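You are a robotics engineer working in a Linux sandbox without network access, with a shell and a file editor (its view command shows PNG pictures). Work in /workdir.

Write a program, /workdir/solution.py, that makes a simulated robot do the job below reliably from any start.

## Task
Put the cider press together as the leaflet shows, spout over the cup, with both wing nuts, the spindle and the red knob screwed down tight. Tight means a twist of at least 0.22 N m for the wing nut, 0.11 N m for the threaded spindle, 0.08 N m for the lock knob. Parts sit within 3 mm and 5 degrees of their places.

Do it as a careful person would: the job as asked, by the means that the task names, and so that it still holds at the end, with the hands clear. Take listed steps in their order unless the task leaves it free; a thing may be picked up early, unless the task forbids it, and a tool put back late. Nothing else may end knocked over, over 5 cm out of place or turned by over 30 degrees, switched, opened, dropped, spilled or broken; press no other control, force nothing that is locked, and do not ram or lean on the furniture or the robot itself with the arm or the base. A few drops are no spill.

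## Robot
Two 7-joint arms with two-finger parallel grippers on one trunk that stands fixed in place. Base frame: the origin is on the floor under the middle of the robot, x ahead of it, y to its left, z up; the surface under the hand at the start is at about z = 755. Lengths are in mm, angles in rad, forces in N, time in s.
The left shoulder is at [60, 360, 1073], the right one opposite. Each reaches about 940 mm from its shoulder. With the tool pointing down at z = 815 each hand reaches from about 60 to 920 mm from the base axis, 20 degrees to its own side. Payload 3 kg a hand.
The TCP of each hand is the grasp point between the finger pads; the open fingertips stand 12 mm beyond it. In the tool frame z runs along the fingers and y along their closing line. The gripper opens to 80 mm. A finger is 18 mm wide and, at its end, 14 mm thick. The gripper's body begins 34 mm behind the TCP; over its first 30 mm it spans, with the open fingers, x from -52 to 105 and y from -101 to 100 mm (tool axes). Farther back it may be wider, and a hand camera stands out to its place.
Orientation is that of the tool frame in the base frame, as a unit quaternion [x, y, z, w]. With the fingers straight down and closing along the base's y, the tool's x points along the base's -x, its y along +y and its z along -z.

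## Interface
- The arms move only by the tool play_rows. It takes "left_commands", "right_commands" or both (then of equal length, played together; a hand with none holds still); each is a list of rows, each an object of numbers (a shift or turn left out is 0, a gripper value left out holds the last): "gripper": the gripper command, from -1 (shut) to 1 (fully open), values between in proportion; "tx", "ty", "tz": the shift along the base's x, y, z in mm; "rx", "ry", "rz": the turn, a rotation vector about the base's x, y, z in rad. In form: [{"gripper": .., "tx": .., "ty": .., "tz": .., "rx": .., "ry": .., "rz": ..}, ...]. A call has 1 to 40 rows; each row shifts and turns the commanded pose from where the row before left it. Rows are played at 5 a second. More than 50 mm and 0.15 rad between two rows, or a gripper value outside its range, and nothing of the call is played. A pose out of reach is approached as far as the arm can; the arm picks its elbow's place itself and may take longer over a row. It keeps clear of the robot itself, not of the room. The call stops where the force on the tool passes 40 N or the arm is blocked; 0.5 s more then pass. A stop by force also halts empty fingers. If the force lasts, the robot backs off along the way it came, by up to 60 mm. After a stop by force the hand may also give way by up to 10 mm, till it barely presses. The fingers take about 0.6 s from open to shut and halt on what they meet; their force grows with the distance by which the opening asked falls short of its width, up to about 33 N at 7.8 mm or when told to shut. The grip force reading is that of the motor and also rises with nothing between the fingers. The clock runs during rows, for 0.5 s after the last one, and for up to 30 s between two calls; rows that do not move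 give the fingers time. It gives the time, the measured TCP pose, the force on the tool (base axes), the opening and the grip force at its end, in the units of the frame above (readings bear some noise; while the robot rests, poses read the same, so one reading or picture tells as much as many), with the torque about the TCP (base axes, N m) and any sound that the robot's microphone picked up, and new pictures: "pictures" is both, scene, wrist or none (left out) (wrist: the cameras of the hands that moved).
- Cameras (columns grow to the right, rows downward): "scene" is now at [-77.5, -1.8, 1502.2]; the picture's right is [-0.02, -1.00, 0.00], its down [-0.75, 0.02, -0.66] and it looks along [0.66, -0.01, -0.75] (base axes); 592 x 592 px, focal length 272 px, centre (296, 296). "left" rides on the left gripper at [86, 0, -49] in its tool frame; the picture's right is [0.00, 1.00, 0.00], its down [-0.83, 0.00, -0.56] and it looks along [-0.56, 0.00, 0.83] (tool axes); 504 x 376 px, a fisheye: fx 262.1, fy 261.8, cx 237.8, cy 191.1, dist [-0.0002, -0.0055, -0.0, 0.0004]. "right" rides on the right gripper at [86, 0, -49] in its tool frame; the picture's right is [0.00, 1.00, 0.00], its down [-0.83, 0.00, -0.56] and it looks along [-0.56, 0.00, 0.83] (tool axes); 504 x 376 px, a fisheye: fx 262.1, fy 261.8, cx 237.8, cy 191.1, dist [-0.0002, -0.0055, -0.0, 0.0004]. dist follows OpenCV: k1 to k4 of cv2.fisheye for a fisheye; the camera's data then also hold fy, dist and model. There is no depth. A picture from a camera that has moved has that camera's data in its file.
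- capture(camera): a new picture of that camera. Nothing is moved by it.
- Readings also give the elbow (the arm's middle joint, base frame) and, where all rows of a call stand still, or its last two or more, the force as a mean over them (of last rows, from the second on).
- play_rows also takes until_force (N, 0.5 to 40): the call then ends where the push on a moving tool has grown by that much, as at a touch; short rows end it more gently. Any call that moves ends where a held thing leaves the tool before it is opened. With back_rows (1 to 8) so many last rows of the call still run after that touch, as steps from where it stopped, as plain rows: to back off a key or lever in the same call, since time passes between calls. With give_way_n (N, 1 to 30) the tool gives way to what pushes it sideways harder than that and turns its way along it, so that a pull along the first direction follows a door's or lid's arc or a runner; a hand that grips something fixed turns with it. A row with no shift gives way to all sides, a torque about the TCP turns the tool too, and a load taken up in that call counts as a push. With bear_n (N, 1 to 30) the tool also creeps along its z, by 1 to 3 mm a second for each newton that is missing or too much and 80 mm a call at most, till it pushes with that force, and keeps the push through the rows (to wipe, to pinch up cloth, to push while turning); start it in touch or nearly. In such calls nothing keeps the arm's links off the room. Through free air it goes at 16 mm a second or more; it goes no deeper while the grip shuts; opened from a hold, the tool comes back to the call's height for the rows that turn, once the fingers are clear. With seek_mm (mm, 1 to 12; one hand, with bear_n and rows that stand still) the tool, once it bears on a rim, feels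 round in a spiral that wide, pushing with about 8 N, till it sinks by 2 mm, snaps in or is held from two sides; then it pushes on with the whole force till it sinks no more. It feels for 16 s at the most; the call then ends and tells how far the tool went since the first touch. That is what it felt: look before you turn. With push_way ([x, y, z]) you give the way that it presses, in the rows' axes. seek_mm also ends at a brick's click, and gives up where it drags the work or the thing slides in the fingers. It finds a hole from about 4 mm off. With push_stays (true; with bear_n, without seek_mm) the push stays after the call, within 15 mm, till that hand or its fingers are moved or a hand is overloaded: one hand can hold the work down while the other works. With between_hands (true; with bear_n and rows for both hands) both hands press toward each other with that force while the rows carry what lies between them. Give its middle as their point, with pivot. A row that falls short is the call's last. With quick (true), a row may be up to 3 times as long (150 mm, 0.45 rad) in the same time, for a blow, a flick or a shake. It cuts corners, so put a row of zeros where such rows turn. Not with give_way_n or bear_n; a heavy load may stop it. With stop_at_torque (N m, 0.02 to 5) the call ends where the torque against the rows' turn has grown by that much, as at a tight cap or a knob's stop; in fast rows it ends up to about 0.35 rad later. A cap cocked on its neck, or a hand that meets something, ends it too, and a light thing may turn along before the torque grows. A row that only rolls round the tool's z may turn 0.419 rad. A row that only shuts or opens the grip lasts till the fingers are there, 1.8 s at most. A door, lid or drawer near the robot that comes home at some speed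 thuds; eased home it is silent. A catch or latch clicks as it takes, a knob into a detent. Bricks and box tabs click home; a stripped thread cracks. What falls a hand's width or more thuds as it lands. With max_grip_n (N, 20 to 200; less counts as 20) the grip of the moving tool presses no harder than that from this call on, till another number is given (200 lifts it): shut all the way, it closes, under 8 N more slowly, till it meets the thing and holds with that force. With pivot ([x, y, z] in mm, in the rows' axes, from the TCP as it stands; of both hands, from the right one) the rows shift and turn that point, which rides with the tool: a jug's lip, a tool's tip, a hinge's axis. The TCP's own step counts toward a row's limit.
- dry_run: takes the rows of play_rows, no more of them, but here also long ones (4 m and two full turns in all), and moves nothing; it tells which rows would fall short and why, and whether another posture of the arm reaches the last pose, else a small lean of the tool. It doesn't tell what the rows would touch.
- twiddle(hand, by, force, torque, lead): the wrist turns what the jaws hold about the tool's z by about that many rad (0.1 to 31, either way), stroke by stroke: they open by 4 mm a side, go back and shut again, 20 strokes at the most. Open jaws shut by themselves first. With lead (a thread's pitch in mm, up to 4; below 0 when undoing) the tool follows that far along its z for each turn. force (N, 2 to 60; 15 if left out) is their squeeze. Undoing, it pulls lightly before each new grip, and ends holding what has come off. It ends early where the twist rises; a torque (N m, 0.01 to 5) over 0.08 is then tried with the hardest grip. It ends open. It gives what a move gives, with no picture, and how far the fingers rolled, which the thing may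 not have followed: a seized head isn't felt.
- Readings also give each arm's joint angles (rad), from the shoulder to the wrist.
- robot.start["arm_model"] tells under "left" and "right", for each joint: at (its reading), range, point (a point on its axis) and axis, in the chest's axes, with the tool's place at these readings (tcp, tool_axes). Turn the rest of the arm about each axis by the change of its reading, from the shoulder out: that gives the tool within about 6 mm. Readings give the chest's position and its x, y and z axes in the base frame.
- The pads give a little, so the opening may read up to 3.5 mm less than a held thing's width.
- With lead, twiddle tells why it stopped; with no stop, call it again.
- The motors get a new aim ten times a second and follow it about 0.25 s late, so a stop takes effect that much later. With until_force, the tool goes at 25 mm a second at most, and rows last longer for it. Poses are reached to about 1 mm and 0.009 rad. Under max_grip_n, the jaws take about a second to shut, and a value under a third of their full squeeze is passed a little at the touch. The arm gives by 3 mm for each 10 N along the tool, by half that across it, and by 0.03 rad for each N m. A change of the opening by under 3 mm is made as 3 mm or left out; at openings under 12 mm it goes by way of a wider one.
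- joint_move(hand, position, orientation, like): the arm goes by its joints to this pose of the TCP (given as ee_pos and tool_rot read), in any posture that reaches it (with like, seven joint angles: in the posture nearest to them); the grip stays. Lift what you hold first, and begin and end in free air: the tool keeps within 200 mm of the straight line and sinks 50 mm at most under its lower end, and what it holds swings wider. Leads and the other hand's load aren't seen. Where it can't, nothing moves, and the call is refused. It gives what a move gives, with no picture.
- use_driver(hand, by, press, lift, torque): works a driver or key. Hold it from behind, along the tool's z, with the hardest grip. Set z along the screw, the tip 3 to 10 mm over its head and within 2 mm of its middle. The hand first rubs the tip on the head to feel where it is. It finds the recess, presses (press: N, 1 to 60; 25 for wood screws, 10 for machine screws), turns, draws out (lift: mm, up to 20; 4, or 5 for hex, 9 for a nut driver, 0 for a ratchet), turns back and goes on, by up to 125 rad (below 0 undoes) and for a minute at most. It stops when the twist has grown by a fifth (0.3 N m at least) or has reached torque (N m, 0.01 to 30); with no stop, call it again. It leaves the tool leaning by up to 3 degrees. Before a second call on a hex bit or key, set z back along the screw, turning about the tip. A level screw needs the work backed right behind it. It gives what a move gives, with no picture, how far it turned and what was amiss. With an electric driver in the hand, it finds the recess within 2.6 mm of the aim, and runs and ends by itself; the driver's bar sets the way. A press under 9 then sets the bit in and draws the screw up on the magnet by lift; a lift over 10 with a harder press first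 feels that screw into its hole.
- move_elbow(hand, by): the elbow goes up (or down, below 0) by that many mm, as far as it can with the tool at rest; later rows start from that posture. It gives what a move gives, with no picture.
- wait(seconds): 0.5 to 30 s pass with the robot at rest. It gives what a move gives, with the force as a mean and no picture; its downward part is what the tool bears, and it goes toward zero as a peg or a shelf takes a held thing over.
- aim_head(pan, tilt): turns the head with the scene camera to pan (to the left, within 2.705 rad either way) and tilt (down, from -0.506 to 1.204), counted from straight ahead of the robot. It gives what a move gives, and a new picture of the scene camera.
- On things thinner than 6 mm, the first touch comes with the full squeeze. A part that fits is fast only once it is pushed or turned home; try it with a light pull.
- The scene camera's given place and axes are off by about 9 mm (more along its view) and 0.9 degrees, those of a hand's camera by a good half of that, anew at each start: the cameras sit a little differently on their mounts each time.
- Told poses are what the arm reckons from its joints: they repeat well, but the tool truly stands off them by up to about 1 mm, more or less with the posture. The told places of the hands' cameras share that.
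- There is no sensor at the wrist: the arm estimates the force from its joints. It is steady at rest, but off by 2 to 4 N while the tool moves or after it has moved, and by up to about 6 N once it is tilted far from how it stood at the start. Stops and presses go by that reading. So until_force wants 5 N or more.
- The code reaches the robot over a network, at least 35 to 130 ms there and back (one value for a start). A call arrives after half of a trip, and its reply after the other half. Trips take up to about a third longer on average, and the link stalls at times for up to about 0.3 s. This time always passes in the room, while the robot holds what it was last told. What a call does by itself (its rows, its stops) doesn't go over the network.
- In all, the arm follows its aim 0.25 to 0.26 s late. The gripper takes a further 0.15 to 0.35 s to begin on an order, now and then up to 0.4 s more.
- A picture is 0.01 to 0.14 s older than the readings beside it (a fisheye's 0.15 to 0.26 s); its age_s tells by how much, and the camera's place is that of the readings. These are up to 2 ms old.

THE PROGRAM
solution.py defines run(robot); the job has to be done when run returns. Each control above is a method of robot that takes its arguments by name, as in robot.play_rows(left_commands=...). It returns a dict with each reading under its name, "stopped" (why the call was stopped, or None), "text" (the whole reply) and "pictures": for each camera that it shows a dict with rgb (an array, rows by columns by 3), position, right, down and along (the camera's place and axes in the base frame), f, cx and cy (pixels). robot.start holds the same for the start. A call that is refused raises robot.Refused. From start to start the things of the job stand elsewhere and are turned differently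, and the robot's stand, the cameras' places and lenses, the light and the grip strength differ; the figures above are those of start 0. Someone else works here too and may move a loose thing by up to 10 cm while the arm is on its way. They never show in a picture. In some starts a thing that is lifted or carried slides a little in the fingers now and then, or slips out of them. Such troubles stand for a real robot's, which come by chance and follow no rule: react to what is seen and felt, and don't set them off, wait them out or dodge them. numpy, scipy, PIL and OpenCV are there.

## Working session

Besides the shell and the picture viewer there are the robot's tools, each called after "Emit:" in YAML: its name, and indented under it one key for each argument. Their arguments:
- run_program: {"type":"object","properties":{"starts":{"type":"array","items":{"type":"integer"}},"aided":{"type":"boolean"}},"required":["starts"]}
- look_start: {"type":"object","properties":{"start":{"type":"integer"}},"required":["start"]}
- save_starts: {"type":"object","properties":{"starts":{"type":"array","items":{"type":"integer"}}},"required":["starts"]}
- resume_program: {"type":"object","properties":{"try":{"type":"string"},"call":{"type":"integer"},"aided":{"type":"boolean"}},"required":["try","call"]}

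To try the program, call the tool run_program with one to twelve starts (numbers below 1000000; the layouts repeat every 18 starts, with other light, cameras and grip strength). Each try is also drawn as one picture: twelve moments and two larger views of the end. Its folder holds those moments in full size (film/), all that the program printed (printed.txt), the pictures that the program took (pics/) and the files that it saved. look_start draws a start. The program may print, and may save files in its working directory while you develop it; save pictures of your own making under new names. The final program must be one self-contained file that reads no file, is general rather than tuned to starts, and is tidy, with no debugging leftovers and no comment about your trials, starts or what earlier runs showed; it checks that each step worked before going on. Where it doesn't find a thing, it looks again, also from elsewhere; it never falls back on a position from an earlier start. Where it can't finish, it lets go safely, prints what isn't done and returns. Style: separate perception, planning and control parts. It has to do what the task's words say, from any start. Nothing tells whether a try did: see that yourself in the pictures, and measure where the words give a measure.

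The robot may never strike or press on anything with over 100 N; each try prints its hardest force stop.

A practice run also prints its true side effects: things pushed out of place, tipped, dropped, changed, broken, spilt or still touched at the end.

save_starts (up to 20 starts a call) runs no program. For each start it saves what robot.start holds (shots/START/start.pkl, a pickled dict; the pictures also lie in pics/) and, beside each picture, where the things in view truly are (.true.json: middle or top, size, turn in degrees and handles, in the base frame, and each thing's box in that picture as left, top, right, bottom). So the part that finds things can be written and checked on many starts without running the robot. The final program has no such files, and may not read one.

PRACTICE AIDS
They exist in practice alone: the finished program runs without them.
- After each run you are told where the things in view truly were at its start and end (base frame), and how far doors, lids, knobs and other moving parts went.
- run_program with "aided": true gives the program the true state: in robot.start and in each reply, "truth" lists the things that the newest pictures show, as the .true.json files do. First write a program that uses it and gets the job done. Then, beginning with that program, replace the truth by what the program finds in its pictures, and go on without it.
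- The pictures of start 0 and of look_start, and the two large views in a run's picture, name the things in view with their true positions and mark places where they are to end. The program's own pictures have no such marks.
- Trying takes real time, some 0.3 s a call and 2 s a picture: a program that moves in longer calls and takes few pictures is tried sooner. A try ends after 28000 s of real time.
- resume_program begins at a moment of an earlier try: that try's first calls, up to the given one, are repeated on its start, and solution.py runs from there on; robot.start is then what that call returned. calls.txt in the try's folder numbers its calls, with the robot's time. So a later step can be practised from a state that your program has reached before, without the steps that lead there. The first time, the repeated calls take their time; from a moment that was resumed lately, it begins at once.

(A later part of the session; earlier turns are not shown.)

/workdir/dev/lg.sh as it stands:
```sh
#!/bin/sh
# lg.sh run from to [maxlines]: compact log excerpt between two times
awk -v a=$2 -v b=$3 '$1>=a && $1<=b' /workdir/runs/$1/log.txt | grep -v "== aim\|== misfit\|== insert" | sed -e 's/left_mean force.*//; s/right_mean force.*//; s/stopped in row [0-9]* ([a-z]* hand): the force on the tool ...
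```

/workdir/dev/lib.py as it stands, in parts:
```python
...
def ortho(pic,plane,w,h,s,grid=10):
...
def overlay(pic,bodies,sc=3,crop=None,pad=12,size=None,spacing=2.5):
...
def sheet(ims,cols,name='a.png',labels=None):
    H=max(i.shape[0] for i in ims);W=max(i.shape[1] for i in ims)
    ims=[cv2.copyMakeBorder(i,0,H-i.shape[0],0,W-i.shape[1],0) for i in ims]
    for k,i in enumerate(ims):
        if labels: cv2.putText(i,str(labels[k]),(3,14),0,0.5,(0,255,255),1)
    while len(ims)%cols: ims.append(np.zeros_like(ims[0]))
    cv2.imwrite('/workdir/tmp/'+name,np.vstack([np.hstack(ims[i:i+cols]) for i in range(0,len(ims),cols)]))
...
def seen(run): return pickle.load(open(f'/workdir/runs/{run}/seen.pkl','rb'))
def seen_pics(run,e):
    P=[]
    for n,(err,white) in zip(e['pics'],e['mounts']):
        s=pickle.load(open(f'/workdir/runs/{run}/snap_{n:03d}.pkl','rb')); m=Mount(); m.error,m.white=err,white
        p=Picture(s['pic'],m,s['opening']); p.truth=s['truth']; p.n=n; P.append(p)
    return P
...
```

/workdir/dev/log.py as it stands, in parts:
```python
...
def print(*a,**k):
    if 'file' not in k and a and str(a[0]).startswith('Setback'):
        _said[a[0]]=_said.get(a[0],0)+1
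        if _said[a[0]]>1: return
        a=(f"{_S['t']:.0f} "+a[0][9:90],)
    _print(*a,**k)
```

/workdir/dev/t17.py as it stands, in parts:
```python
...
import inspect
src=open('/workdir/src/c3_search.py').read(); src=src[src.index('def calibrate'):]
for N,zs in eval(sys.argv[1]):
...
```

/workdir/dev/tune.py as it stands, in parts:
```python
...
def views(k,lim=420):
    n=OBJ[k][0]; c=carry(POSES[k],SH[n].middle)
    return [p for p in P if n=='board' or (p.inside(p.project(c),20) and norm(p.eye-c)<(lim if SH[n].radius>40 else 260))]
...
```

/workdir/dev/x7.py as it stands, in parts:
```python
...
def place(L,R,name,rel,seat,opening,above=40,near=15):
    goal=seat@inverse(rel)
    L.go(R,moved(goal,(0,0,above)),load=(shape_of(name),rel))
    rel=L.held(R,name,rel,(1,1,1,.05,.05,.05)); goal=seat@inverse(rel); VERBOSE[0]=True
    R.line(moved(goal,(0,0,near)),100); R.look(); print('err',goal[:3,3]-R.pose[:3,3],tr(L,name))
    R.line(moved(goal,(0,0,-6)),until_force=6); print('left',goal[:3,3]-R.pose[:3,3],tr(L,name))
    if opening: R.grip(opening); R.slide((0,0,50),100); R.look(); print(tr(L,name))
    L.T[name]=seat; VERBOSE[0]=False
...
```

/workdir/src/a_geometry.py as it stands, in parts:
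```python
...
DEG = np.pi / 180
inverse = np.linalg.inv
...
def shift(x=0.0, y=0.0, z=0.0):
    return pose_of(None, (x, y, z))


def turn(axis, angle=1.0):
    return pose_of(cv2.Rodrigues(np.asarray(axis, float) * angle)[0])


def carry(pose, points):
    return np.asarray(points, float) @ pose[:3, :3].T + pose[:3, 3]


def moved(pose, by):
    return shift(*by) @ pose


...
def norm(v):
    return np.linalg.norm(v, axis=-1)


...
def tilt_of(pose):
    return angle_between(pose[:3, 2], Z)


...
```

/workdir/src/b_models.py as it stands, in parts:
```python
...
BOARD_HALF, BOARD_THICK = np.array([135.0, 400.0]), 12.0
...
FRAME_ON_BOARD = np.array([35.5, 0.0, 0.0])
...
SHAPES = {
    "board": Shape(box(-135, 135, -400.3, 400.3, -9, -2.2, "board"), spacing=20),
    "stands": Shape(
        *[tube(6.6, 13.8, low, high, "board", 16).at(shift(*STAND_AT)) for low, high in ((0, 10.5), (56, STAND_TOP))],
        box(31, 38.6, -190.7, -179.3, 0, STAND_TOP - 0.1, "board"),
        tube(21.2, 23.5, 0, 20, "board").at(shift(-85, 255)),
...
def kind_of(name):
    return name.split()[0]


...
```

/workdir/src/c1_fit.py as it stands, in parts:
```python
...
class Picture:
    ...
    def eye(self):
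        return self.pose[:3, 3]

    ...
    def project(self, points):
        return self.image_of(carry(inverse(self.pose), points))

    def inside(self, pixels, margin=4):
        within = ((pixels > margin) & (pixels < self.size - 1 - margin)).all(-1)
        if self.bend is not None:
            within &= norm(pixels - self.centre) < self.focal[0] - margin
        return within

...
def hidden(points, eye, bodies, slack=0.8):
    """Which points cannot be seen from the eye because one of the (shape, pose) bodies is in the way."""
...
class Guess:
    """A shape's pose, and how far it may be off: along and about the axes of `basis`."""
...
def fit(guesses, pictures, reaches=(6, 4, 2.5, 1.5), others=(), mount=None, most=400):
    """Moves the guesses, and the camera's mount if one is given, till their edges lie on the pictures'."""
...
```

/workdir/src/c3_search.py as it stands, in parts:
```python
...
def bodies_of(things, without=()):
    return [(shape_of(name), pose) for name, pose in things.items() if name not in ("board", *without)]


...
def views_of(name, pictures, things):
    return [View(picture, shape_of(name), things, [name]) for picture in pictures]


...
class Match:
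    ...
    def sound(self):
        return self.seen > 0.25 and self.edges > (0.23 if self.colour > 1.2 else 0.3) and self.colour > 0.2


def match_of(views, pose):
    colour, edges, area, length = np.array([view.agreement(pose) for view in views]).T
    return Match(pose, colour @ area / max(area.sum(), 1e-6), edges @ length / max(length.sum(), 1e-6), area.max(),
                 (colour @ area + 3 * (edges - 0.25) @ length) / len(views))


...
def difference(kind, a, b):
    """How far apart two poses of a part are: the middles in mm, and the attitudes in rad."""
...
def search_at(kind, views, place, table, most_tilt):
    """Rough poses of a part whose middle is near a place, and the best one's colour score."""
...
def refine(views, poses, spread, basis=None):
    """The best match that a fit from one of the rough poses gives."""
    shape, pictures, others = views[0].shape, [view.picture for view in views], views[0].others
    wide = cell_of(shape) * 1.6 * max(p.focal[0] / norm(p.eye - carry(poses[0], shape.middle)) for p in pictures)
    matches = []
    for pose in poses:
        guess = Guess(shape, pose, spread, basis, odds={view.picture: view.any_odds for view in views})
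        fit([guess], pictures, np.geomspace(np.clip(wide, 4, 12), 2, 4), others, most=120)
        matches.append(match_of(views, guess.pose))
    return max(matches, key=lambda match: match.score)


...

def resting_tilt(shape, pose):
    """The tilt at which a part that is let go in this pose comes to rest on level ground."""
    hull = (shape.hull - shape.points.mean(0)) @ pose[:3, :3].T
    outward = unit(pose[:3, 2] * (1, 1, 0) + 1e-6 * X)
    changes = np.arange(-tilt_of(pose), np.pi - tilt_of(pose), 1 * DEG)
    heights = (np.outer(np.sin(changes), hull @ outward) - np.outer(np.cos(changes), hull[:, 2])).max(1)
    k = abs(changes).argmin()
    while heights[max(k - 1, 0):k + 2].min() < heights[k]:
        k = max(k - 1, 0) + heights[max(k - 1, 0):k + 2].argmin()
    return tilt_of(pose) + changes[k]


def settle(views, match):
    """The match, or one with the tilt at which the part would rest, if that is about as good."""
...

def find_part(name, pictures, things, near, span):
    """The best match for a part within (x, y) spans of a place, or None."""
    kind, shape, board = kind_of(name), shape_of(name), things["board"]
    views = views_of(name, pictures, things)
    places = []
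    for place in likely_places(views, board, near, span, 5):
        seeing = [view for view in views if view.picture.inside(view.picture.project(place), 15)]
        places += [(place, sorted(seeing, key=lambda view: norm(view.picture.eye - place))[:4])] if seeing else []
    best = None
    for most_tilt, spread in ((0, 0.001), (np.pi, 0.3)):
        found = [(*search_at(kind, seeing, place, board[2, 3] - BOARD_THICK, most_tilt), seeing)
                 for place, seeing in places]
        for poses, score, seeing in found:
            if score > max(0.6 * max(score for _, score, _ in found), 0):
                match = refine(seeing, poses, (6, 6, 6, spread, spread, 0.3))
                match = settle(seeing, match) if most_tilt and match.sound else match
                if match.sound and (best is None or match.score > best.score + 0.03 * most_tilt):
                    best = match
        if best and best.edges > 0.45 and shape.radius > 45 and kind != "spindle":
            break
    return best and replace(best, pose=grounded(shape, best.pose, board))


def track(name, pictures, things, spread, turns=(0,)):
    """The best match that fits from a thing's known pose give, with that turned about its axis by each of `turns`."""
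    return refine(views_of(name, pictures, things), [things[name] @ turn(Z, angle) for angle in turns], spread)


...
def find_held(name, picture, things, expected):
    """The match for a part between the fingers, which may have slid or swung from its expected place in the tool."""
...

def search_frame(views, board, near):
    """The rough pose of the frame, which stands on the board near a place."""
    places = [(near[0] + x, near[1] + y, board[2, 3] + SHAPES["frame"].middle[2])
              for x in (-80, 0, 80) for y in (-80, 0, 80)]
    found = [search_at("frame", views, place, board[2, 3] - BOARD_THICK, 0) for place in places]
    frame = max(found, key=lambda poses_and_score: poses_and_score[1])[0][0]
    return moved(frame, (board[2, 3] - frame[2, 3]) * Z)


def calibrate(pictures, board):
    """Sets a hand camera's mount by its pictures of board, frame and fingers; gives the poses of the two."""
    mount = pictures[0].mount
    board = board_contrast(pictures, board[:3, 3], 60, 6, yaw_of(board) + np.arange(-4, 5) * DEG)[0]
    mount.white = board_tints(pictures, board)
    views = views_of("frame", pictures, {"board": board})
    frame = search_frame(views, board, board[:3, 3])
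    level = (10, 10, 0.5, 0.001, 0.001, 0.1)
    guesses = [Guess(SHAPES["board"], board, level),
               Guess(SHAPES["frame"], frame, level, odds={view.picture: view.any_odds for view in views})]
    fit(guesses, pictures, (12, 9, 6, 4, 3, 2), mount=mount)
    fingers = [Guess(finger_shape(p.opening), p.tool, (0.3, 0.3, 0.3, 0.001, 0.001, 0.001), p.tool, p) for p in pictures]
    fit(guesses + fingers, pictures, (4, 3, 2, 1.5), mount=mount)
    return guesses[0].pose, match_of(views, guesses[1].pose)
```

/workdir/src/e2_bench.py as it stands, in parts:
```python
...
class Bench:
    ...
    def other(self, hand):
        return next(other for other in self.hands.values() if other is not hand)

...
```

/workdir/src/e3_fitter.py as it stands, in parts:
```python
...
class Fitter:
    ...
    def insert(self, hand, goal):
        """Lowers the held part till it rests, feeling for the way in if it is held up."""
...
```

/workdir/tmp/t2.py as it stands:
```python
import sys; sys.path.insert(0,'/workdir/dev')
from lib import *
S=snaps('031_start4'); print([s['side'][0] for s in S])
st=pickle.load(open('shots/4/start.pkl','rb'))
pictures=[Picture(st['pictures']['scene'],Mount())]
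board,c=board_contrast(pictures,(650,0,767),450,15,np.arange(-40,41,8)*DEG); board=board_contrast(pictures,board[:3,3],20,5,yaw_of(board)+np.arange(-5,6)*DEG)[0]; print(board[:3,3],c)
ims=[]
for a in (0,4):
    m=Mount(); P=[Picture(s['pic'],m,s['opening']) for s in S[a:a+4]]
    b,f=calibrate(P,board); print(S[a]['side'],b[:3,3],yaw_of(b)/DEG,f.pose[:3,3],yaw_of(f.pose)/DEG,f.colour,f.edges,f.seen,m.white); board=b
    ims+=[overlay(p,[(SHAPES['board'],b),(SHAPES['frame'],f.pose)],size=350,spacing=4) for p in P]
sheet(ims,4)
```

View /workdir/runs/031_start2/film.png

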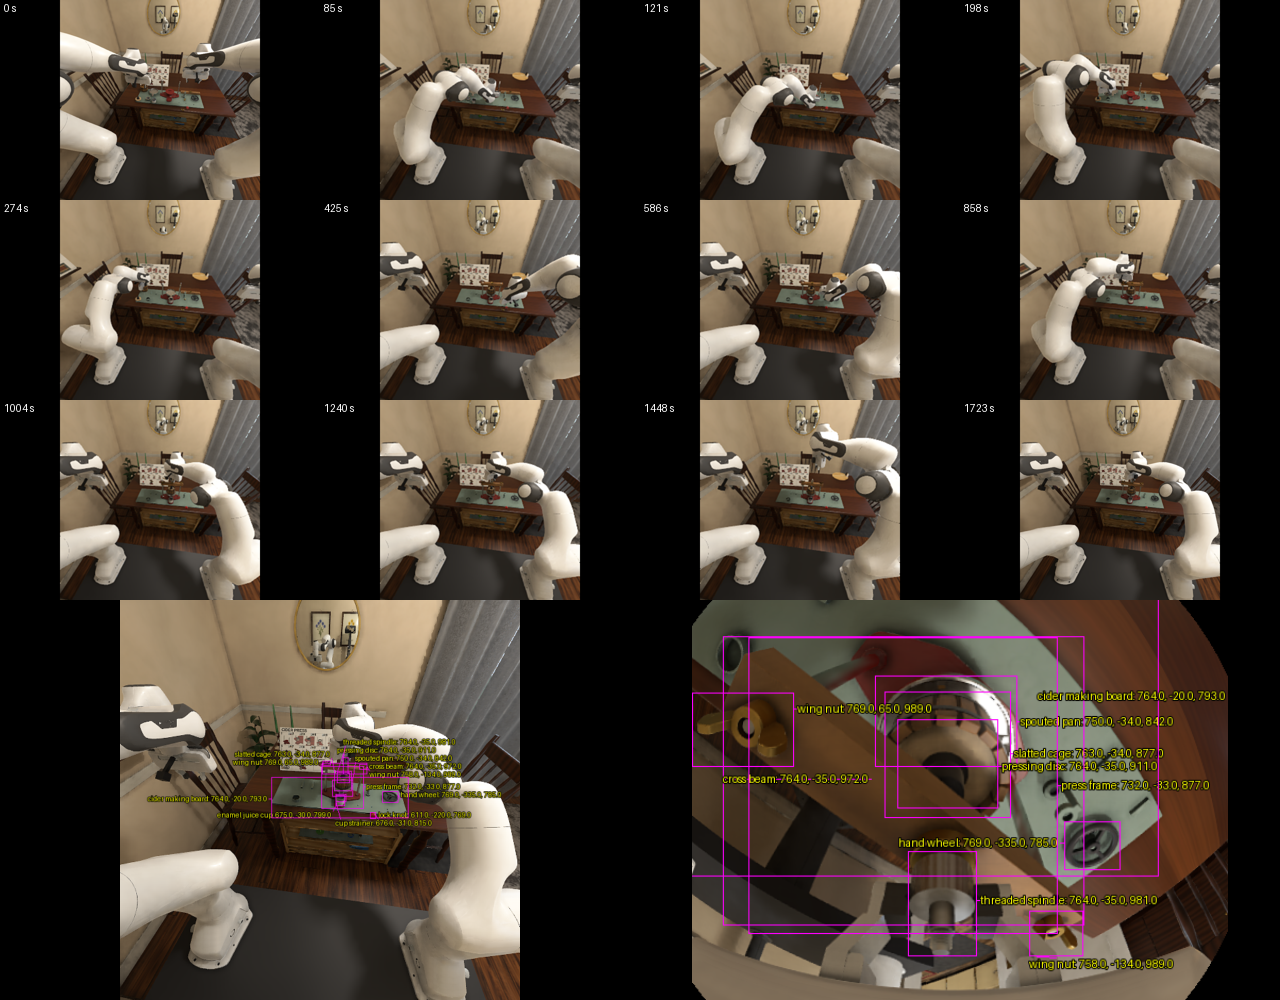

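```bash
cd /workdir; sh dev/lg.sh 031_start9 670 790 200 120 | grep "find\|track" | head -16; cat > tmp/t4.py <<'E'
import sys; sys.path.insert(0,'/workdir/dev')
from lib import *
S=seen('031_start9'); ims=[];lab=[]
for k,e in enumerate(S):
    if 670<e['t']<790 and e['label']=='find':
        for p in seen_pics('031_start9',e):
            pt=np.array([879,4,775.]); uv=p.project(pt)
            if p.inside(uv,5) and not hidden(pt[None],p.eye,bodies_of(e['things'],['nut 2']))[0]:
                x,y=uv.astype(int); im=cv2.copyMakeBorder(p.rgb[...,::-1],30,30,30,30,0)[y:y+60,x:x+60]; ims.append(cv2.resize(im,(180,180),interpolation=2)); lab.append(f'{k} {p.n} {norm(p.eye-pt):.0f}')
sheet(ims,8,labels=lab)
E
python3 tmp/t4.py;  L(){ sh dev/lg.sh 031_start$1 $2 $3 ${4:-14} ${5:-200} | sed 's/stops so far.*N//'; echo; }; L 1 984 990 10 150; L 1 1017 1025 10 150; L 17 405 416 10 150
```

```text
 683.3 [156] find nut 2 p[104, 105] NONE
 693.3 [157] find nut 2 p[106, 107] NONE
 701.9 [158] find nut 2 p[108, 109] NONE
 709.9 [159] find nut 2 p[110, 111] NONE
 721.0 [160] find nut 2 p[112, 113] [879.4 3.4 775.4] y107.4 t90.0 c1.3 e0.57 s0.9 err[0.4 -0.6 0.4] tilt90
 734.9 [161] find nut 2 p[114, 115] NONE
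 745.3 [162] find nut 2 p[116, 117] [1021.1 -391.4 886.4] y59.4 t97.9 c0.7 e0.34 s0.7 err[252.1 -260.4 -102.6] tilt0
 757.7 [163] find nut 2 p[118, 119] NONE
 767.1 [164] find nut 2 p[120, 121] NONE
 778.1 [165] find nut 2 p[122, 123] NONE
 788.5 [166] find nut 2 p[124, 125] NONE
 984.8 [211] track wheel p[128] [564.1 15.3 772.9] y35.1 t0.3 c1.9 e0.45 s0.9 err[-1.9 0.3 -0.1] tilt0
 986.8 #652 play r [-0. 0.8 -32.1] until_force -> [549.7 22.8 779.1] F[-2.1 0.3 3.6] Tz0.01 o70.7 
 988.4 #653 play r -> [549.9 22.9 779.4] F[-0.7 1.2 3.8] Tz0.07 o60.4 
 989.8 #654 play r [0. 0. 73.] -> [550. 21.9 850.7] F[0.8 -0.3 -1.1] Tz0.01 o0.0  stopped in row 4 (right hand): t
 989.8 SETBACK a move was stopped: stopped in row 4 (right hand): the held thing left the tool; the commanded pose is now the measured one
 989.8 == recover (call 654)

1018.0 #663 join r -> [577.4 27.3 850.4] F[-1.3 0. -0.8] Tz0.13 o71.1 
1019.0 [213] track wheel p[131] [562.9 17.4 773.] y35.8 t0.2 c1.9 e0.42 s1.1 err[-2.1 0.4 0.] tilt0
1020.1 #666 play r [0.6 0.3 -40.4] -> [578.9 28.1 810.9] F[-0.6 -1.1 -1.] Tz0.0 o71.1 
1021.1 [214] track wheel p[132] [562.9 17.5 773.] y35.4 t0.3 c1.8 e0.38 s1.0 err[-2.1 0.5 0.] tilt0
1023.1 #669 play r [-0.1 -0.2 -32.8] R [0.1 -0.1 -0.7] until_force -> [578.7 28.1 779.2] F[-1. 0.6 1.4] Tz0.11 o71.1 stops so far: 1, the hardest at 4
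1024.1 #670 play r -> [578.9 27.9 779.6] F[-0.3 1. -0.8] Tz0.03 o68.0 
1024.1 SETBACK a move was stopped: stopped in row 1 (right hand): the force on the tool passed its limit at 40 N (the readings are from after the stop
1024.1 == recover (call 670)
1024.9 #671 play r -> [579. 27.9 779.5] F[-0.1 1. -0.9] Tz0.04 o68.0 

 407.3 #260 join r -> [447.4 -17.7 865.6] F[0.5 -0.5 -2.4] Tz0.2 o36.0
 408.6 #261 join r -> [492.3 66.1 813.3] F[-8.5 -2.7 14.2] Tz0.3 o36.2
 409.6 #262 join r -> [501. 60.9 815.2] F[-3.7 -1.8 3.5] Tz0.02 o36.6  stopped (right hand): the force on the tool
 409.6 SETBACK a move was stopped: stopped (right hand): the force on the tool passed its limit at 40 N (the readings are from after the stop); the co
 409.6 == recover (call 262)
 409.6 == lay_down beam (call 262)
 414.3 #263 join r -> [494.3 65. 810.9] F[-1.5 -3.2 11.2] Tz0.06 o36.6 
 415.3 #264 join r -> [504.4 54.9 814.4] F[-3.3 -2.7 3.8] Tz-0.03 o36.0  stopped (right hand): the force on the to
 415.3 SETBACK a move was stopped: stopped (right hand): the force on the tool passed its limit at 40 N (the readings are from after the stop); the co
 415.3 == recover (call 264)
```

View /workdir/tmp/a.png

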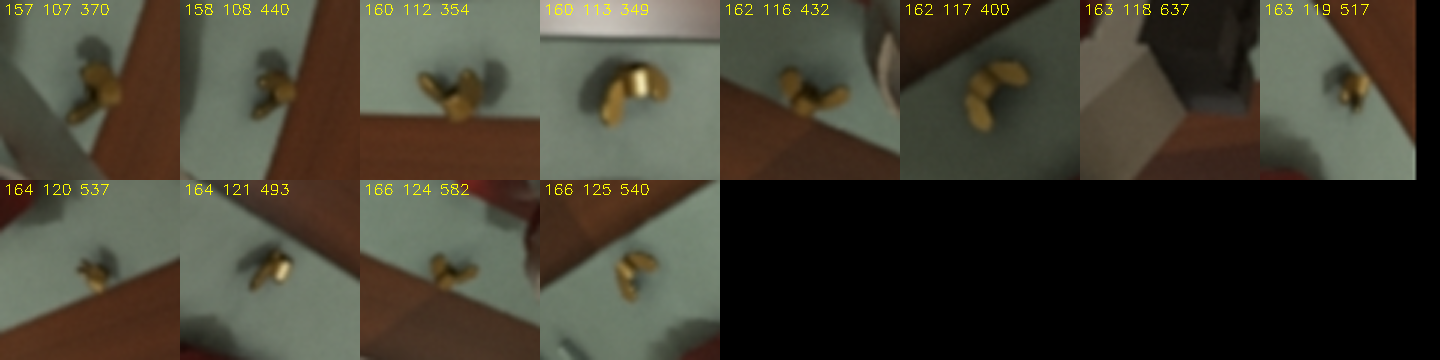

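```bash
cd /workdir; cp -r src tmp/src_031; cat src/c1_fit.py | sed -n 95,233p; grep -n "class Shape" -A45 src/a_geometry.py
```

```text
    points: np.ndarray
    directions: np.ndarray
    outward: np.ndarray
    rim: np.ndarray


def visible_edges(shape, pose, picture, others=(), spacing=2.5, most=400):
    eye = carry(inverse(pose), picture.eye)
    facing = ((eye - shape.corners[:, 0]) * shape.normals).sum(1)[shape.edge_faces] > 0
    outline = facing[:, 0] != facing[:, 1]
    chosen = np.flatnonzero(outline | (shape.creases & facing[:, 0]))
    edges = shape.edges[chosen]
    spans = edges[:, 1] - edges[:, 0]
    sight = edges.mean(1) - eye
    lengths = norm(np.cross(spans, unit(sight))) / norm(sight) * picture.focal[0]
    ends = np.cumsum(lengths)
    marks = np.arange(0.5, ends[-1] - 0.01, max(spacing, ends[-1] / (2 * most)))
    k = np.searchsorted(ends, marks)
    points = edges[k, 1] - spans[k] * ((ends[k] - marks) / lengths[k])[:, None]
    out = unit(shape.normals[shape.edge_faces[chosen[k]]].sum(1))
    keep = np.flatnonzero(picture.inside(picture.project(carry(pose, points))))
    bodies = [(shape, pose), *others]
    keep = keep[~hidden(carry(pose, points[keep] + 0.15 * out[keep]), picture.eye, bodies)]
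    points, directions, rim = points[keep], unit(spans[k[keep]]), outline[chosen[k[keep]]]
    outward = unit(np.cross(directions, points - eye))
    outward *= np.sign((outward * out[keep]).sum(1, keepdims=True) + 1e-9)
    rim[rim] = ~hidden(carry(pose, eye + 9 * (points[rim] + 2.5 * outward[rim] - eye)), picture.eye, bodies[:1])
    return Edges(points, directions, outward, rim)


def edge_normals(picture, pose, edges):
    """The edge points' pixels and the outward normals there."""
    pixels, ahead, aside = (picture.project(carry(pose, edges.points + 0.2 * way))
                            for way in (0, edges.directions, edges.outward))
    normals = unit(ahead - pixels)[:, ::-1] * (1, -1)
    return pixels, normals * np.sign((normals * (aside - pixels)).sum(1, keepdims=True) + 1e-9)


def nearest_edges(picture, pixels, normals, reach, odds=None, rim=None):
    """Offset along each normal to the picture's most likely edge there, and how clear it is (0 to 1).

    With a map of the odds for the shape's colours, rim points prefer edges at which those colours end.
    """
    offsets = np.arange(-np.ceil(reach) - 1, np.ceil(reach) + 1.01, 0.5)
    line = pixels[:, None] + offsets[:, None] * normals[:, None]
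    aside = 1.2 * normals[:, None, ::-1] * (1, -1)
    left, middle, right = (picture.sample(line + k * aside) for k in (-1, 0, 1))
    level = (left + middle + right) / 3
    slope = norm(level[:, 2:] - level[:, :-2])
    drift = norm(right - left)[:, 1:-1] / 2.4
    contrast = np.maximum(slope - drift, 0) / (3.0 + 0.04 * level[:, 1:-1].mean(-1))
    before, peak, after = slope[:, :-2], slope[:, 1:-1], slope[:, 2:]
    place = offsets[2:-2] + 0.25 * (before - after) / np.minimum(before - 2 * peak + after, -1e-6)
    contrast = contrast[:, 1:-1] * ((peak >= before) & (peak > after))
    fitting = np.ones_like(contrast)
    if odds is not None:
        within = np.cumsum(picture.sample(line, odds), axis=1)[:, 2:-2] / 2
        lack = np.maximum(within.max(1, keepdims=True) - within - 1.5, 0)
        fitting[rim] = 0.1 + 0.9 * np.exp(-0.6 * lack[rim])
    near = np.exp(-0.5 * np.minimum(place / (0.6 * reach), 9) ** 2)
    best = np.argmax(np.sqrt(np.minimum(contrast, 4)) * fitting * near, axis=1)
    rows = np.arange(len(pixels))
    contrast = contrast[rows, best]
    return np.clip(place[rows, best], -reach, reach), contrast ** 2 / (1 + contrast ** 2) * fitting[rows, best]


def twist(step):
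    return pose_of(cv2.Rodrigues(np.asarray(step[3:], float))[0], step[:3])


def untwist(pose):
    return np.r_[pose[:3, 3], Rotation.from_matrix(pose[:3, :3]).as_rotvec()]


@dataclass
class Guess:
    """A shape's pose, and how far it may be off: along and about the axes of `basis`."""
    shape: Shape
    pose: np.ndarray
    spread: tuple
    basis: np.ndarray = None
    only_in: Picture = None
    odds: dict = field(default_factory=dict)

    def __post_init__(self):
        if self.basis is None:
            self.basis = shift(*carry(self.pose, self.shape.middle))
        self.first = self.pose


INDEPENDENT_POINTS = 40  # neighbouring edge points share their errors, so a sight counts for no more than these


def edge_equations(guess, picture, edges, reach):
    """Residuals of the edge points, their weights, and their slopes by the guess's and the camera's twist."""
    pixels, normals = edge_normals(picture, guess.pose, edges)
    offset, clear = nearest_edges(picture, pixels, normals, reach, guess.odds.get(picture), edges.rim)
    placed = carry(guess.pose, edges.points)
    local = carry(inverse(picture.pose), placed)
    slope = np.stack([((picture.image_of(local + 0.01 * e) - pixels) * normals).sum(1) for e in np.eye(3)], 1) * 100
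    in_basis = slope @ picture.pose[:3, :3].T @ guess.basis[:3, :3]
    by_guess = np.c_[in_basis, np.cross(carry(inverse(guess.basis), placed), in_basis)]
    by_camera = -np.c_[slope, np.cross(local, slope)]
    weight = clear / (1 + (offset / (0.3 + 0.25 * reach)) ** 2) / (0.5 + 0.25 * reach) ** 2
    return offset, weight * min(1, INDEPENDENT_POINTS / len(offset)), by_guess, by_camera


def fit(guesses, pictures, reaches=(6, 4, 2.5, 1.5), others=(), mount=None, most=400):
    """Moves the guesses, and the camera's mount if one is given, till their edges lie on the pictures'."""
    count = 6 * (len(guesses) + 1)
    spread = np.concatenate([g.spread for g in guesses] + [Mount.SPREAD])
    firmness = 1 / np.maximum(spread, 1e-5) ** 2
    for reach in reaches:
        sights = []
        for picture in pictures:
            present = [g for g in guesses if g.only_in in (None, picture)]
            for i, guess in enumerate(guesses):
                if any(guess is g for g in present):
                    rest = [(g.shape, g.pose) for g in present if g is not guess] + list(others)
                    rest += [] if guess.only_in else picture.blockers
                    edges = visible_edges(guess.shape, guess.pose, picture, rest, most=most)
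                    if len(edges.points) > 3:
                        sights.append((i, picture, edges))
        for _ in range(4):
            drift = [untwist(inverse(g.basis) @ g.pose @ inverse(g.first) @ g.basis) for g in guesses]
            drift = np.concatenate(drift + [untwist(mount.error) if mount else np.zeros(6)])
            matrix, side = np.diag(firmness), -firmness * drift
            for i, picture, edges in sights:
                offset, weight, by_guess, by_camera = edge_equations(guesses[i], picture, edges, reach)
                slopes = np.c_[by_guess, by_camera * (picture.mount is mount)]
                index = np.r_[6 * i:6 * i + 6, count - 6:count]
                matrix[np.ix_(index, index)] += slopes.T @ (slopes * weight[:, None])
                side[index] += slopes.T @ (weight * offset)
            steps = np.linalg.solve(matrix, side).reshape(-1, 6) * 1.3
            for guess, step in zip(guesses, steps):
                guess.pose = guess.basis @ twist(step) @ inverse(guess.basis) @ guess.pose
            if mount:
                mount.error = mount.error @ twist(steps[-1])
    return guesses
151:class Shape:
152-    """A union of meshes, with its edges and a cloud of points on its surface."""
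153-
154-    def __init__(self, *meshes, spacing=4.0):
155-        self.meshes = meshes
156-        starts = np.cumsum([0] + [len(m.vertices) for m in meshes])
157-        self.vertices = np.concatenate([m.vertices for m in meshes])
158-        self.faces = np.concatenate([m.faces + s for m, s in zip(meshes, starts)])
159-        self.materials = np.concatenate([[m.material] * len(m.faces) for m in meshes])
160-        self.corners = self.vertices[self.faces]
161-        cross = np.cross(self.corners[:, 1] - self.corners[:, 0], self.corners[:, 2] - self.corners[:, 0])
162-        self.normals = unit(cross)
163-        self.middle = (self.vertices.min(0) + self.vertices.max(0)) / 2
164-        self.radius = norm(self.vertices - self.middle).max()
165-        self.area = norm(cross).sum() / 2
166-        self.hull = self.vertices[ConvexHull(self.vertices).vertices]
167-        self._find_edges()
168-        self._scatter_points(norm(cross) / 2, spacing)
169-        self.palette, self.point_colours = np.unique(self.materials[self.point_faces], return_inverse=True)
170-        owners = np.searchsorted(starts, self.faces[self.point_faces, 0], side="right") - 1
171-        self.pieces = [(m.material, np.r_[m.vertices, self.points[owners == k][::3]]) for k, m in enumerate(meshes)]
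172-
173-    def _find_edges(self):
174-        pairs = np.sort(np.stack([self.faces, np.roll(self.faces, 1, axis=1)], -1).reshape(-1, 2), axis=1)
175-        order = np.lexsort(pairs.T)
176-        twin = np.flatnonzero((pairs[order[1:]] == pairs[order[:-1]]).all(1))
177-        sides = np.c_[order[twin] // 3, order[twin + 1] // 3]
178-        bend = (self.normals[sides[:, 0]] * self.normals[sides[:, 1]]).sum(1)
179-        keep = bend < 0.9999
180-        self.edges = self.vertices[pairs[order[twin]][keep]]
181-        self.edge_faces = sides[keep]
182-        self.creases = bend[keep] < np.cos(48 * DEG)
183-
184-    def _scatter_points(self, areas, spacing):
185-        random = np.random.default_rng(0)
186-        faces = random.choice(len(areas), int(6 * areas.sum() / spacing ** 2), p=areas / areas.sum())
187-        points = np.einsum("nk,nkd->nd", random.dirichlet(np.ones(3), len(faces)), self.corners[faces])
188-        first = np.unique(np.floor(points / spacing), axis=0, return_index=True)[1]
189-        self.points, self.point_faces = points[first], faces[first]
190-        self.cloud = np.r_[self.points, self.hull]
```

```bash
cd /workdir; python3 - <<'E'
import re,glob
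# approach tracks and inserts
for f in sorted(glob.glob('runs/031_start*/log.txt')):
    L=open(f).read().split('\n'); mode=''; out=[]; ins=[]; seen=set()
    for i,l in enumerate(L):
        m=re.search(r'== (\w+) (.*) \(call',l)
        if m and m.group(1) in('fetch','seat','screw','lay_down','drag','draw_frame'): mode=m.group(1)
        m2=re.search(r'track (\w+).* p\[\d+\] .* c([-\d.]+) e([\d.]+) s([\d.]+) err\[(.*)\]',l)
        if m2 and mode in('fetch','drag'):
            c,e,s=map(float,m2.group(2,3,4)); er=max(abs(float(x)) for x in m2.group(5).split())
            if (e<0.33 or c<0.5 or s<0.3) and (m2.group(1),round(er)) not in seen: out.append(f"{m2.group(1)} c{c} e{e} s{s} E{er:.0f}"); seen.add((m2.group(1),round(er)))
        if m and m.group(1)=='insert':
            def z(l): return float(re.search(r'-> \[([^\]]*)\]',l).group(1).split()[2])
            prev=[x for x in L[max(i-8,0):i] if '-> [' in x][-1]; d=float(re.search(r'play . \[([^\]]*)\]',L[i+1]).group(1).split()[2])
            ins.append(f"{m.group(2)[:3]} {z(L[i+1])-(z(prev)+d+5):.1f}")
    print(f[9:16],'; '.join(out)); print('     ',', '.join(ins[:11]))
E
```

```text
start0/ 
      cup -0.9, str 1.3, pan 4.5, cag 0.3, dis 0.0, bea -0.3, nut 2.1, nut 2.6
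start1/ beam c1.0 e0.31 s0.9 E18
      cup -1.1, str 3.7, pan -0.2, cag 1.0, dis -0.7, bea 3.5, nut 0.7, nut 1.8, spi 1.2, whe 17.4, whe 7.8
start10 
      cup 0.3, str 1.9, pan -0.1, cag 0.2, dis 1.3, bea 1.5, nut 1.7, nut 0.3, spi 1.7
start13 spindle c1.3 e0.27 s0.9 E1
      cup -0.4, str 1.2, pan -0.9, cag 0.3, dis 0.0, bea -1.4, nut 1.9, nut 0.0, spi 1.3, whe 9.9, kno 1.4
start14 cup c-1.6 e0.04 s0.7 E96; beam c0.9 e0.19 s0.8 E9; beam c0.2 e0.44 s0.8 E26; beam c0.0 e0.46 s0.7 E20; beam c0.3 e0.43 s0.8 E23; beam c0.0 e0.46 s0.7 E24; beam c-0.2 e0.44 s0.7 E22; beam c0.2 e0.43 s0.8 E28
      cup -0.1, str 0.7, pan -0.4, cag -0.6, dis -0.4
start16 beam c0.1 e0.64 s0.6 E8; beam c0.2 e0.59 s0.7 E1; beam c0.3 e0.6 s0.7 E0
      cup -0.4, str 1.8, pan 0.0, cag 0.7, dis 0.5
start17 beam c-0.6 e0.42 s0.6 E24; beam c0.2 e0.52 s0.7 E1
      cup -0.6, str 0.4, pan -0.4, cag -0.1, dis 0.1
start2/ 
      cup -0.1, str 1.4, pan 2.2, cag 0.3, dis -0.2, bea 1.4, nut 0.2, nut 1.9, spi 41.0
start3/ spindle c0.8 e0.28 s0.8 E2
      cup 0.0, str 2.0, pan 2.9, cag 0.4, dis 0.6, bea -0.7, nut 0.9, nut 2.1
start4/ 
      
start6/ cage c-0.6 e0.05 s0.7 E49
      cup -0.8, str 1.7, pan 0.7, cag 0.0, dis 0.3, bea 30.6, nut 0.9, nut 1.2
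start9/ cage c-1.2 e0.07 s0.6 E56; nut c1.4 e0.22 s0.6 E2
      cup -0.2, str 1.3, pan 4.6, cag 0.2, dis 0.2, bea 0.4, nut 1.1
```

```bash
cd /workdir; python3 - <<'E'
import re
def sub(f,a,b,n=1):
    s=open('src/'+f).read(); assert s.count(a)>=1,(f,a); open('src/'+f,'w').write(s.replace(a,b,n))
C='c3_search.py'
sub(C,'''        return self.seen > 0.25 and self.edges > (0.23 if self.colour > 1.2 else 0.3) and self.colour > 0.2
''','''        return self.seen > 0.25 and self.edges > 0.22 and self.colour > -0.1 and self.colour + 5 * self.edges > 2.1

    @property
    def credible(self):
        """Good enough for a thing that was expected just there."""
        return self.edges > 0.15 and self.colour + 5 * self.edges > 1.4
''')
sub(C,'''    matches = []
    for pose in poses:
        guess = Guess(shape, pose, spread, basis, odds={view.picture: view.any_odds for view in views})
        fit([guess], pictures, np.geomspace(np.clip(wide, 4, 12), 2, 4), others, most=120)
        matches.append(match_of(views, guess.pose))
    return max(matches, key=lambda match: match.score)
''','''
    def fitted(pose):
        guess = Guess(shape, pose, spread, basis, odds={view.picture: view.any_odds for view in views})
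        fit([guess], pictures, np.geomspace(np.clip(wide, 4, 12), 2, 4), others, most=120)
        return match_of(views, guess.pose)

    best = max(map(fitted, poses), key=lambda match: match.score)
    extent = np.ptp(shape.hull, axis=0)
    if extent.max() > 3 * np.median(extent):  # a long part's outline fits nearly as well when it is slid lengthways
        along = np.eye(3)[extent.argmax()] * extent.max()
        slid = [best.pose @ shift(*share * along) for share in (-0.15, -0.09, -0.04, 0.04, 0.09, 0.15)]
        best = max(best, *map(fitted, slid), key=lambda match: match.score - 0.05 * (match is not best))
    return best
''')
sub(C,'''def resting_tilt(''','''def supported(shape, pose, board, others):
    """Whether a part in this pose lies on the board, on the table or against another thing."""
    points = carry(pose, shape.cloud)
    tree = cKDTree(points)
    return points[:, 2].min() < board[2, 3] + 12 or any(
        tree.query(carry(place, other.cloud), distance_upper_bound=8)[0].min() < 8 for other, place in others)


def resting_tilt(''')
sub(C,'''def find_part(name, pictures, things, near, span):
    """The best match for a part within (x, y) spans of a place, or None."""''','''def find_part(name, pictures, things, near, span):
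    """The best match for a part within (x, y) spans of a place, or None; its last known pose is tried first."""''')
sub(C,'''    best = None
    for most_tilt, spread''','''    best = refine(views, [things[name]], (4, 4, 4, 0.1, 0.1, 0.2)) if name in things else None
    best = settle(views, best) if best and best.sound else None
    for most_tilt, spread''')
sub(C,'''                if match.sound and (best is None or match.score > best.score + 0.03 * most_tilt):
                    best = match
''','''                better = best is None or match.score > best.score + 0.03 * most_tilt
                if match.sound and better and supported(shape, match.pose, board, views[0].others):
                    best = match
''')
sub(C,'''def track(name, pictures, things, spread, turns=(0,)):
    """The best match that fits from a thing's known pose give, with that turned about its axis by each of `turns`."""
    return refine(views_of(name, pictures, things), [things[name] @ turn(Z, angle) for angle in turns], spread)
''','''def track(name, pictures, things, spread, changes=(np.eye(4),)):
    """The best match that fits give from a thing's known pose, with each of the changes made to it."""
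    return refine(views_of(name, pictures, things), [things[name] @ change for change in changes], spread)
''')
sub(C,'''def search_frame(views, board, near):
    """The rough pose of the frame, which stands on the board near a place."""
    places = [(near[0] + x, near[1] + y, board[2, 3] + SHAPES["frame"].middle[2])
              for x in (-80, 0, 80) for y in (-80, 0, 80)]
    found = [search_at("frame", views, place, board[2, 3] - BOARD_THICK, 0) for place in places]
    frame = max(found, key=lambda poses_and_score: poses_and_score[1])[0][0]
    return moved(frame, (board[2, 3] - frame[2, 3]) * Z)
''','''def search_frame(views, board, expected):
    """The match for the frame, which stands on the board at or near the expected pose."""
    middle, table = carry(expected, SHAPES["frame"].middle), board[2, 3] - BOARD_THICK
    found = [search_at("frame", views, middle + (x, y, 0), table, 0) for x in (-80, 0, 80) for y in (-80, 0, 80)]
    poses = [poses[0] for poses, _ in sorted(found, key=lambda poses_and_score: -poses_and_score[1])[:4]]
    poses += search_at("frame", views, carry(poses[0], SHAPES["frame"].middle), table, 0)[0]
    poses = [moved(pose, (board[2, 3] - pose[2, 3]) * Z) for pose in (expected, *poses)]
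    return refine(views, poses, (10, 10, 0.5, 0.001, 0.001, 0.1))
''')
sub(C,'''    frame = search_frame(views, board, board[:3, 3])
''','''    frame = search_frame(views, board, board @ shift(*FRAME_ON_BOARD)).pose
''')
E
cat > tmp/t5.py <<'E'
# re-run logged finds with the present code
import sys; sys.path.insert(0,'/workdir/dev')
from lib import *
TN={'cup':'juice cup','beam':'cross beam','frame':'press frame'}
def err(name,pose,truth):
    k=kind_of(name); c=carry(pose,SHAPES[k].middle); ts=[t for t in truth or [] if TN.get(k,k) in t['name']]
    if not ts: return np.full(3,np.nan),0
    t=min(ts,key=lambda t:norm(t['centre']-c)); return c-t['centre'],t['tilt']
if __name__=='__main__':
  label,kinds=sys.argv[1],sys.argv[2].split(',')
  for n in sys.argv[3:]:
    run=f'031_start{n}'; S=seen(run); cnt=0
    for k,e in enumerate(S):
        if e['label']!=label or (kind_of(e['name']) not in kinds and kinds!=['all']) or len(e['pics'])>4 or cnt>=int(os.environ.get('MAX',4)): continue
        cnt+=1; P=seen_pics(run,e); t0=time.time()
        m=find_part(e['name'],P,e['things'],*e['args']) if label=='find' else find_held(e['name'],P[0],e['things'],*e['args'])
        def show(pose):
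            if pose is None: return 'None'
            d,t=err(e['name'],pose,P[-1].truth); return f"{np.round(d,1)} t{tilt_of(pose)/DEG:.0f}/{t}"
        new=m and m.pose
        ch=(new is None)!=(e['pose'] is None) or (new is not None and (difference(kind_of(e['name']),new,e['pose'])[0]>1.5 or difference(kind_of(e['name']),new,e['pose'])[1]>.15))
        if ch or os.environ.get('ALL'): print(n,k,e['name'],show(e['pose']),'=>',show(new),m and f'c{m.colour:.1f} e{m.edges:.2f}',f'{time.time()-t0:.1f}s',flush=True)
E
python3 tmp/t2.py; (ALL=1 python3 tmp/t5.py find beam 0 1 3 10 > tmp/o1.txt &  ALL=1 python3 tmp/t5.py find beam 14 16 17 > tmp/o2.txt; wait); cat tmp/o1.txt tmp/o2.txt;  MAX=8 python3 tmp/t5.py held beam,spindle 0 1 2 3 6 9 10 13 14 16 17
```

```text
['r', 'r', 'r', 'r', 'l', 'l', 'l', 'l', 'r', 'r', 'r', 'r', 'l', 'l', 'l', 'l', 'r', 'r', 'r', 'r', 'l', 'l', 'l', 'l']
[ 720. -115.  767.] 0.3906155116856098
right [ 715.9  -120.82  766.95] 0.08188396327706964 [ 751.17 -121.24  767.06] 0.02867101601143364 1.4417624741665278 0.6112888954977063 0.8199431253546027 [-0.09 -0.12  4.8 ]
left [ 715.81 -120.33  767.21] 0.024697804729420066 [ 750.83 -120.15  766.8 ] -0.010361853039695024 1.5384854422000733 0.6251808465095382 0.8230778596538266 [-0.08 -0.13  4.81]
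0 85 beam [ 0.5 -7.8 -0.9] t0/0 => [ 0.5  1.3 -1.1] t0/0 c1.5 e0.65 3.1s
0 101 beam [ 0.8  0.  -0.8] t26/27 => [ 1.1 -0.1 -3.1] t15/27 c1.7 e0.52 2.7s
0 105 beam [ -1.9 -65.6  -8.3] t149/31 => [-0.1 -0.2 -0.4] t30/31 c1.8 e0.55 3.7s
0 106 beam [ 0.1  0.1 -0.1] t30/31 => [ 0.1  0.1 -0.1] t30/31 c1.8 e0.59 13.2s
1 90 beam [ -1.1 -17.8  -7.7] t179/0 => [-1.5 -0.  -1.3] t0/0 c1.1 e0.50 2.4s
1 94 beam [-1.4  0.2 -1.5] t0/0 => [-1.4  0.2 -1.5] t0/0 c1.3 e0.50 2.4s
3 85 beam [-0.4 -0.3 -7.5] t179/0 => [-0.2  0.2 -1.4] t0/0 c1.7 e0.58 3.2s
3 90 beam [-0.3  0.8 -7.5] t179/0 => [-0.6  0.9 -1.8] t0/0 c1.7 e0.56 2.4s
3 95 beam [-0.1  1.1 -1.5] t0/0 => [-0.1  1.1 -1.5] t0/0 c1.7 e0.57 2.3s
10 95 beam [ 0.3 -0.8 -8. ] t179/0 => [ 0.1 -0.8 -1.2] t0/0 c1.7 e0.59 3.9s
10 97 beam [ 0.3 -0.7 -8. ] t179/0 => [ 0.  -0.7 -1.2] t0/0 c1.7 e0.59 3.5s
10 99 beam [ 0.2 -0.7 -8. ] t179/0 => [ 0.  -0.7 -1.2] t0/0 c1.7 e0.60 2.5s
10 101 beam [ 0.1 -0.9 -1. ] t0/0 => [ 0.1 -0.8 -1.1] t0/0 c1.8 e0.61 2.3s
14 88 beam [-0.6  0.9 -1. ] t0/0 => [-0.6  1.  -1. ] t0/0 c1.7 e0.55 2.2s
14 103 beam [-1.3  0.7 -0.1] t6/6 => [-1.2  0.7 -0.1] t6/6 c1.7 e0.72 2.3s
14 106 beam [ 0.   4.5 -8.8] t0/6 => [-0.9  0.7 -0.4] t5/6 c1.8 e0.74 3.7s
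14 108 beam [-2.2  1.2 -1.3] t0/6 => [-1.   0.9 -0.5] t5/6 c1.7 e0.75 3.6s
16 104 beam [ 1.3 -0.7 -8.1] t179/0 => [ 1.1 -0.6 -1.3] t0/0 c1.6 e0.56 2.2s
16 109 beam [ 1.4 -0.6 -1.4] t0/0 => [ 1.4 -0.6 -1.4] t0/0 c1.7 e0.59 2.5s
16 124 beam [ 0.7  0.  -8.8] t173/7 => [-0.6  0.6 -1.4] t7/7 c1.1 e0.62 3.1s
16 127 beam [-1.1  0.3 -3.2] t0/7 => [-1.1  0.3 -3.2] t0/7 c1.2 e0.47 3.1s
17 84 beam [ 0.6 -1.1 -0.9] t0/0 => [ 0.6 -1.1 -0.9] t0/0 c1.7 e0.55 2.9s
17 99 beam [ -7.9 -22.5 -11.8] t162/19 => [ 1.7  1.3 -4.2] t162/19 c1.2 e0.53 12.5s
17 105 beam [ -8.1 -22.8 -11.6] t162/19 => [ 1.7  1.4 -4.2] t162/19 c1.3 e0.57 3.2s
17 111 beam [-0.2  1.1 -0.5] t19/19 => [ 2.2  1.4 -4.2] t162/19 c1.4 e0.57 2.2s
0 92 beam [-0.8 -5.3 -0.7] t0/0 => [ -0.8 -14.7  -1. ] t0/0 c1.1 e0.58 0.6s
0 95 beam [-0.3 -5.5  0.1] t0/1 => [-0.3  2.  -0.3] t1/1 c1.1 e0.63 0.6s
0 98 beam [ 0.4 -6.1 -0.4] t0/1 => [ 0.4  1.2 -0.7] t1/1 c1.1 e0.63 0.6s
0 116 beam [-0.  -1.4 -0.4] t0/0 => [-0.1 19.8  0.1] t0/0 c0.5 e0.50 0.6s
1 168 spindle [-1.2  1.9  0.3] t84/84 => [-1.9 -0.3 -0.7] t84/84 c0.5 e0.44 0.6s
```

```bash
cd /workdir; cat > tmp/t6.py <<'E'
import sys; sys.path.insert(0,'/workdir/dev'); sys.path.insert(0,'/workdir/tmp')
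from t5 import *
ims=[]
for run,k in (('031_start0',95),('031_start0',116),('031_start3',107),('031_start6',103)):
    S=seen(run); e=S[k]; p=seen_pics(run,e)[0]; d,_=err('beam',e['pose'],p.truth); T=moved(e['pose'],-d*(0,1,0))
    s=np.sign(carry(inverse(T),p.eye)[1]); print(carry(inverse(T),p.eye))
    ims.append(cv2.resize(overlay(p,[(SHAPES['beam'],T)],size=400),(400,300)))
    ims.append(ortho(p,T@shift(0,s*100,22),30,30,10,grid=5))
sheet(ims,4)
E
python3 tmp/t6.py
```

```text
[ -1.65 -97.95  59.46]
[-0.71 83.26 80.95]
[ -0.62 -77.01  73.98]
[ -2.84 -89.94  61.1 ]
```

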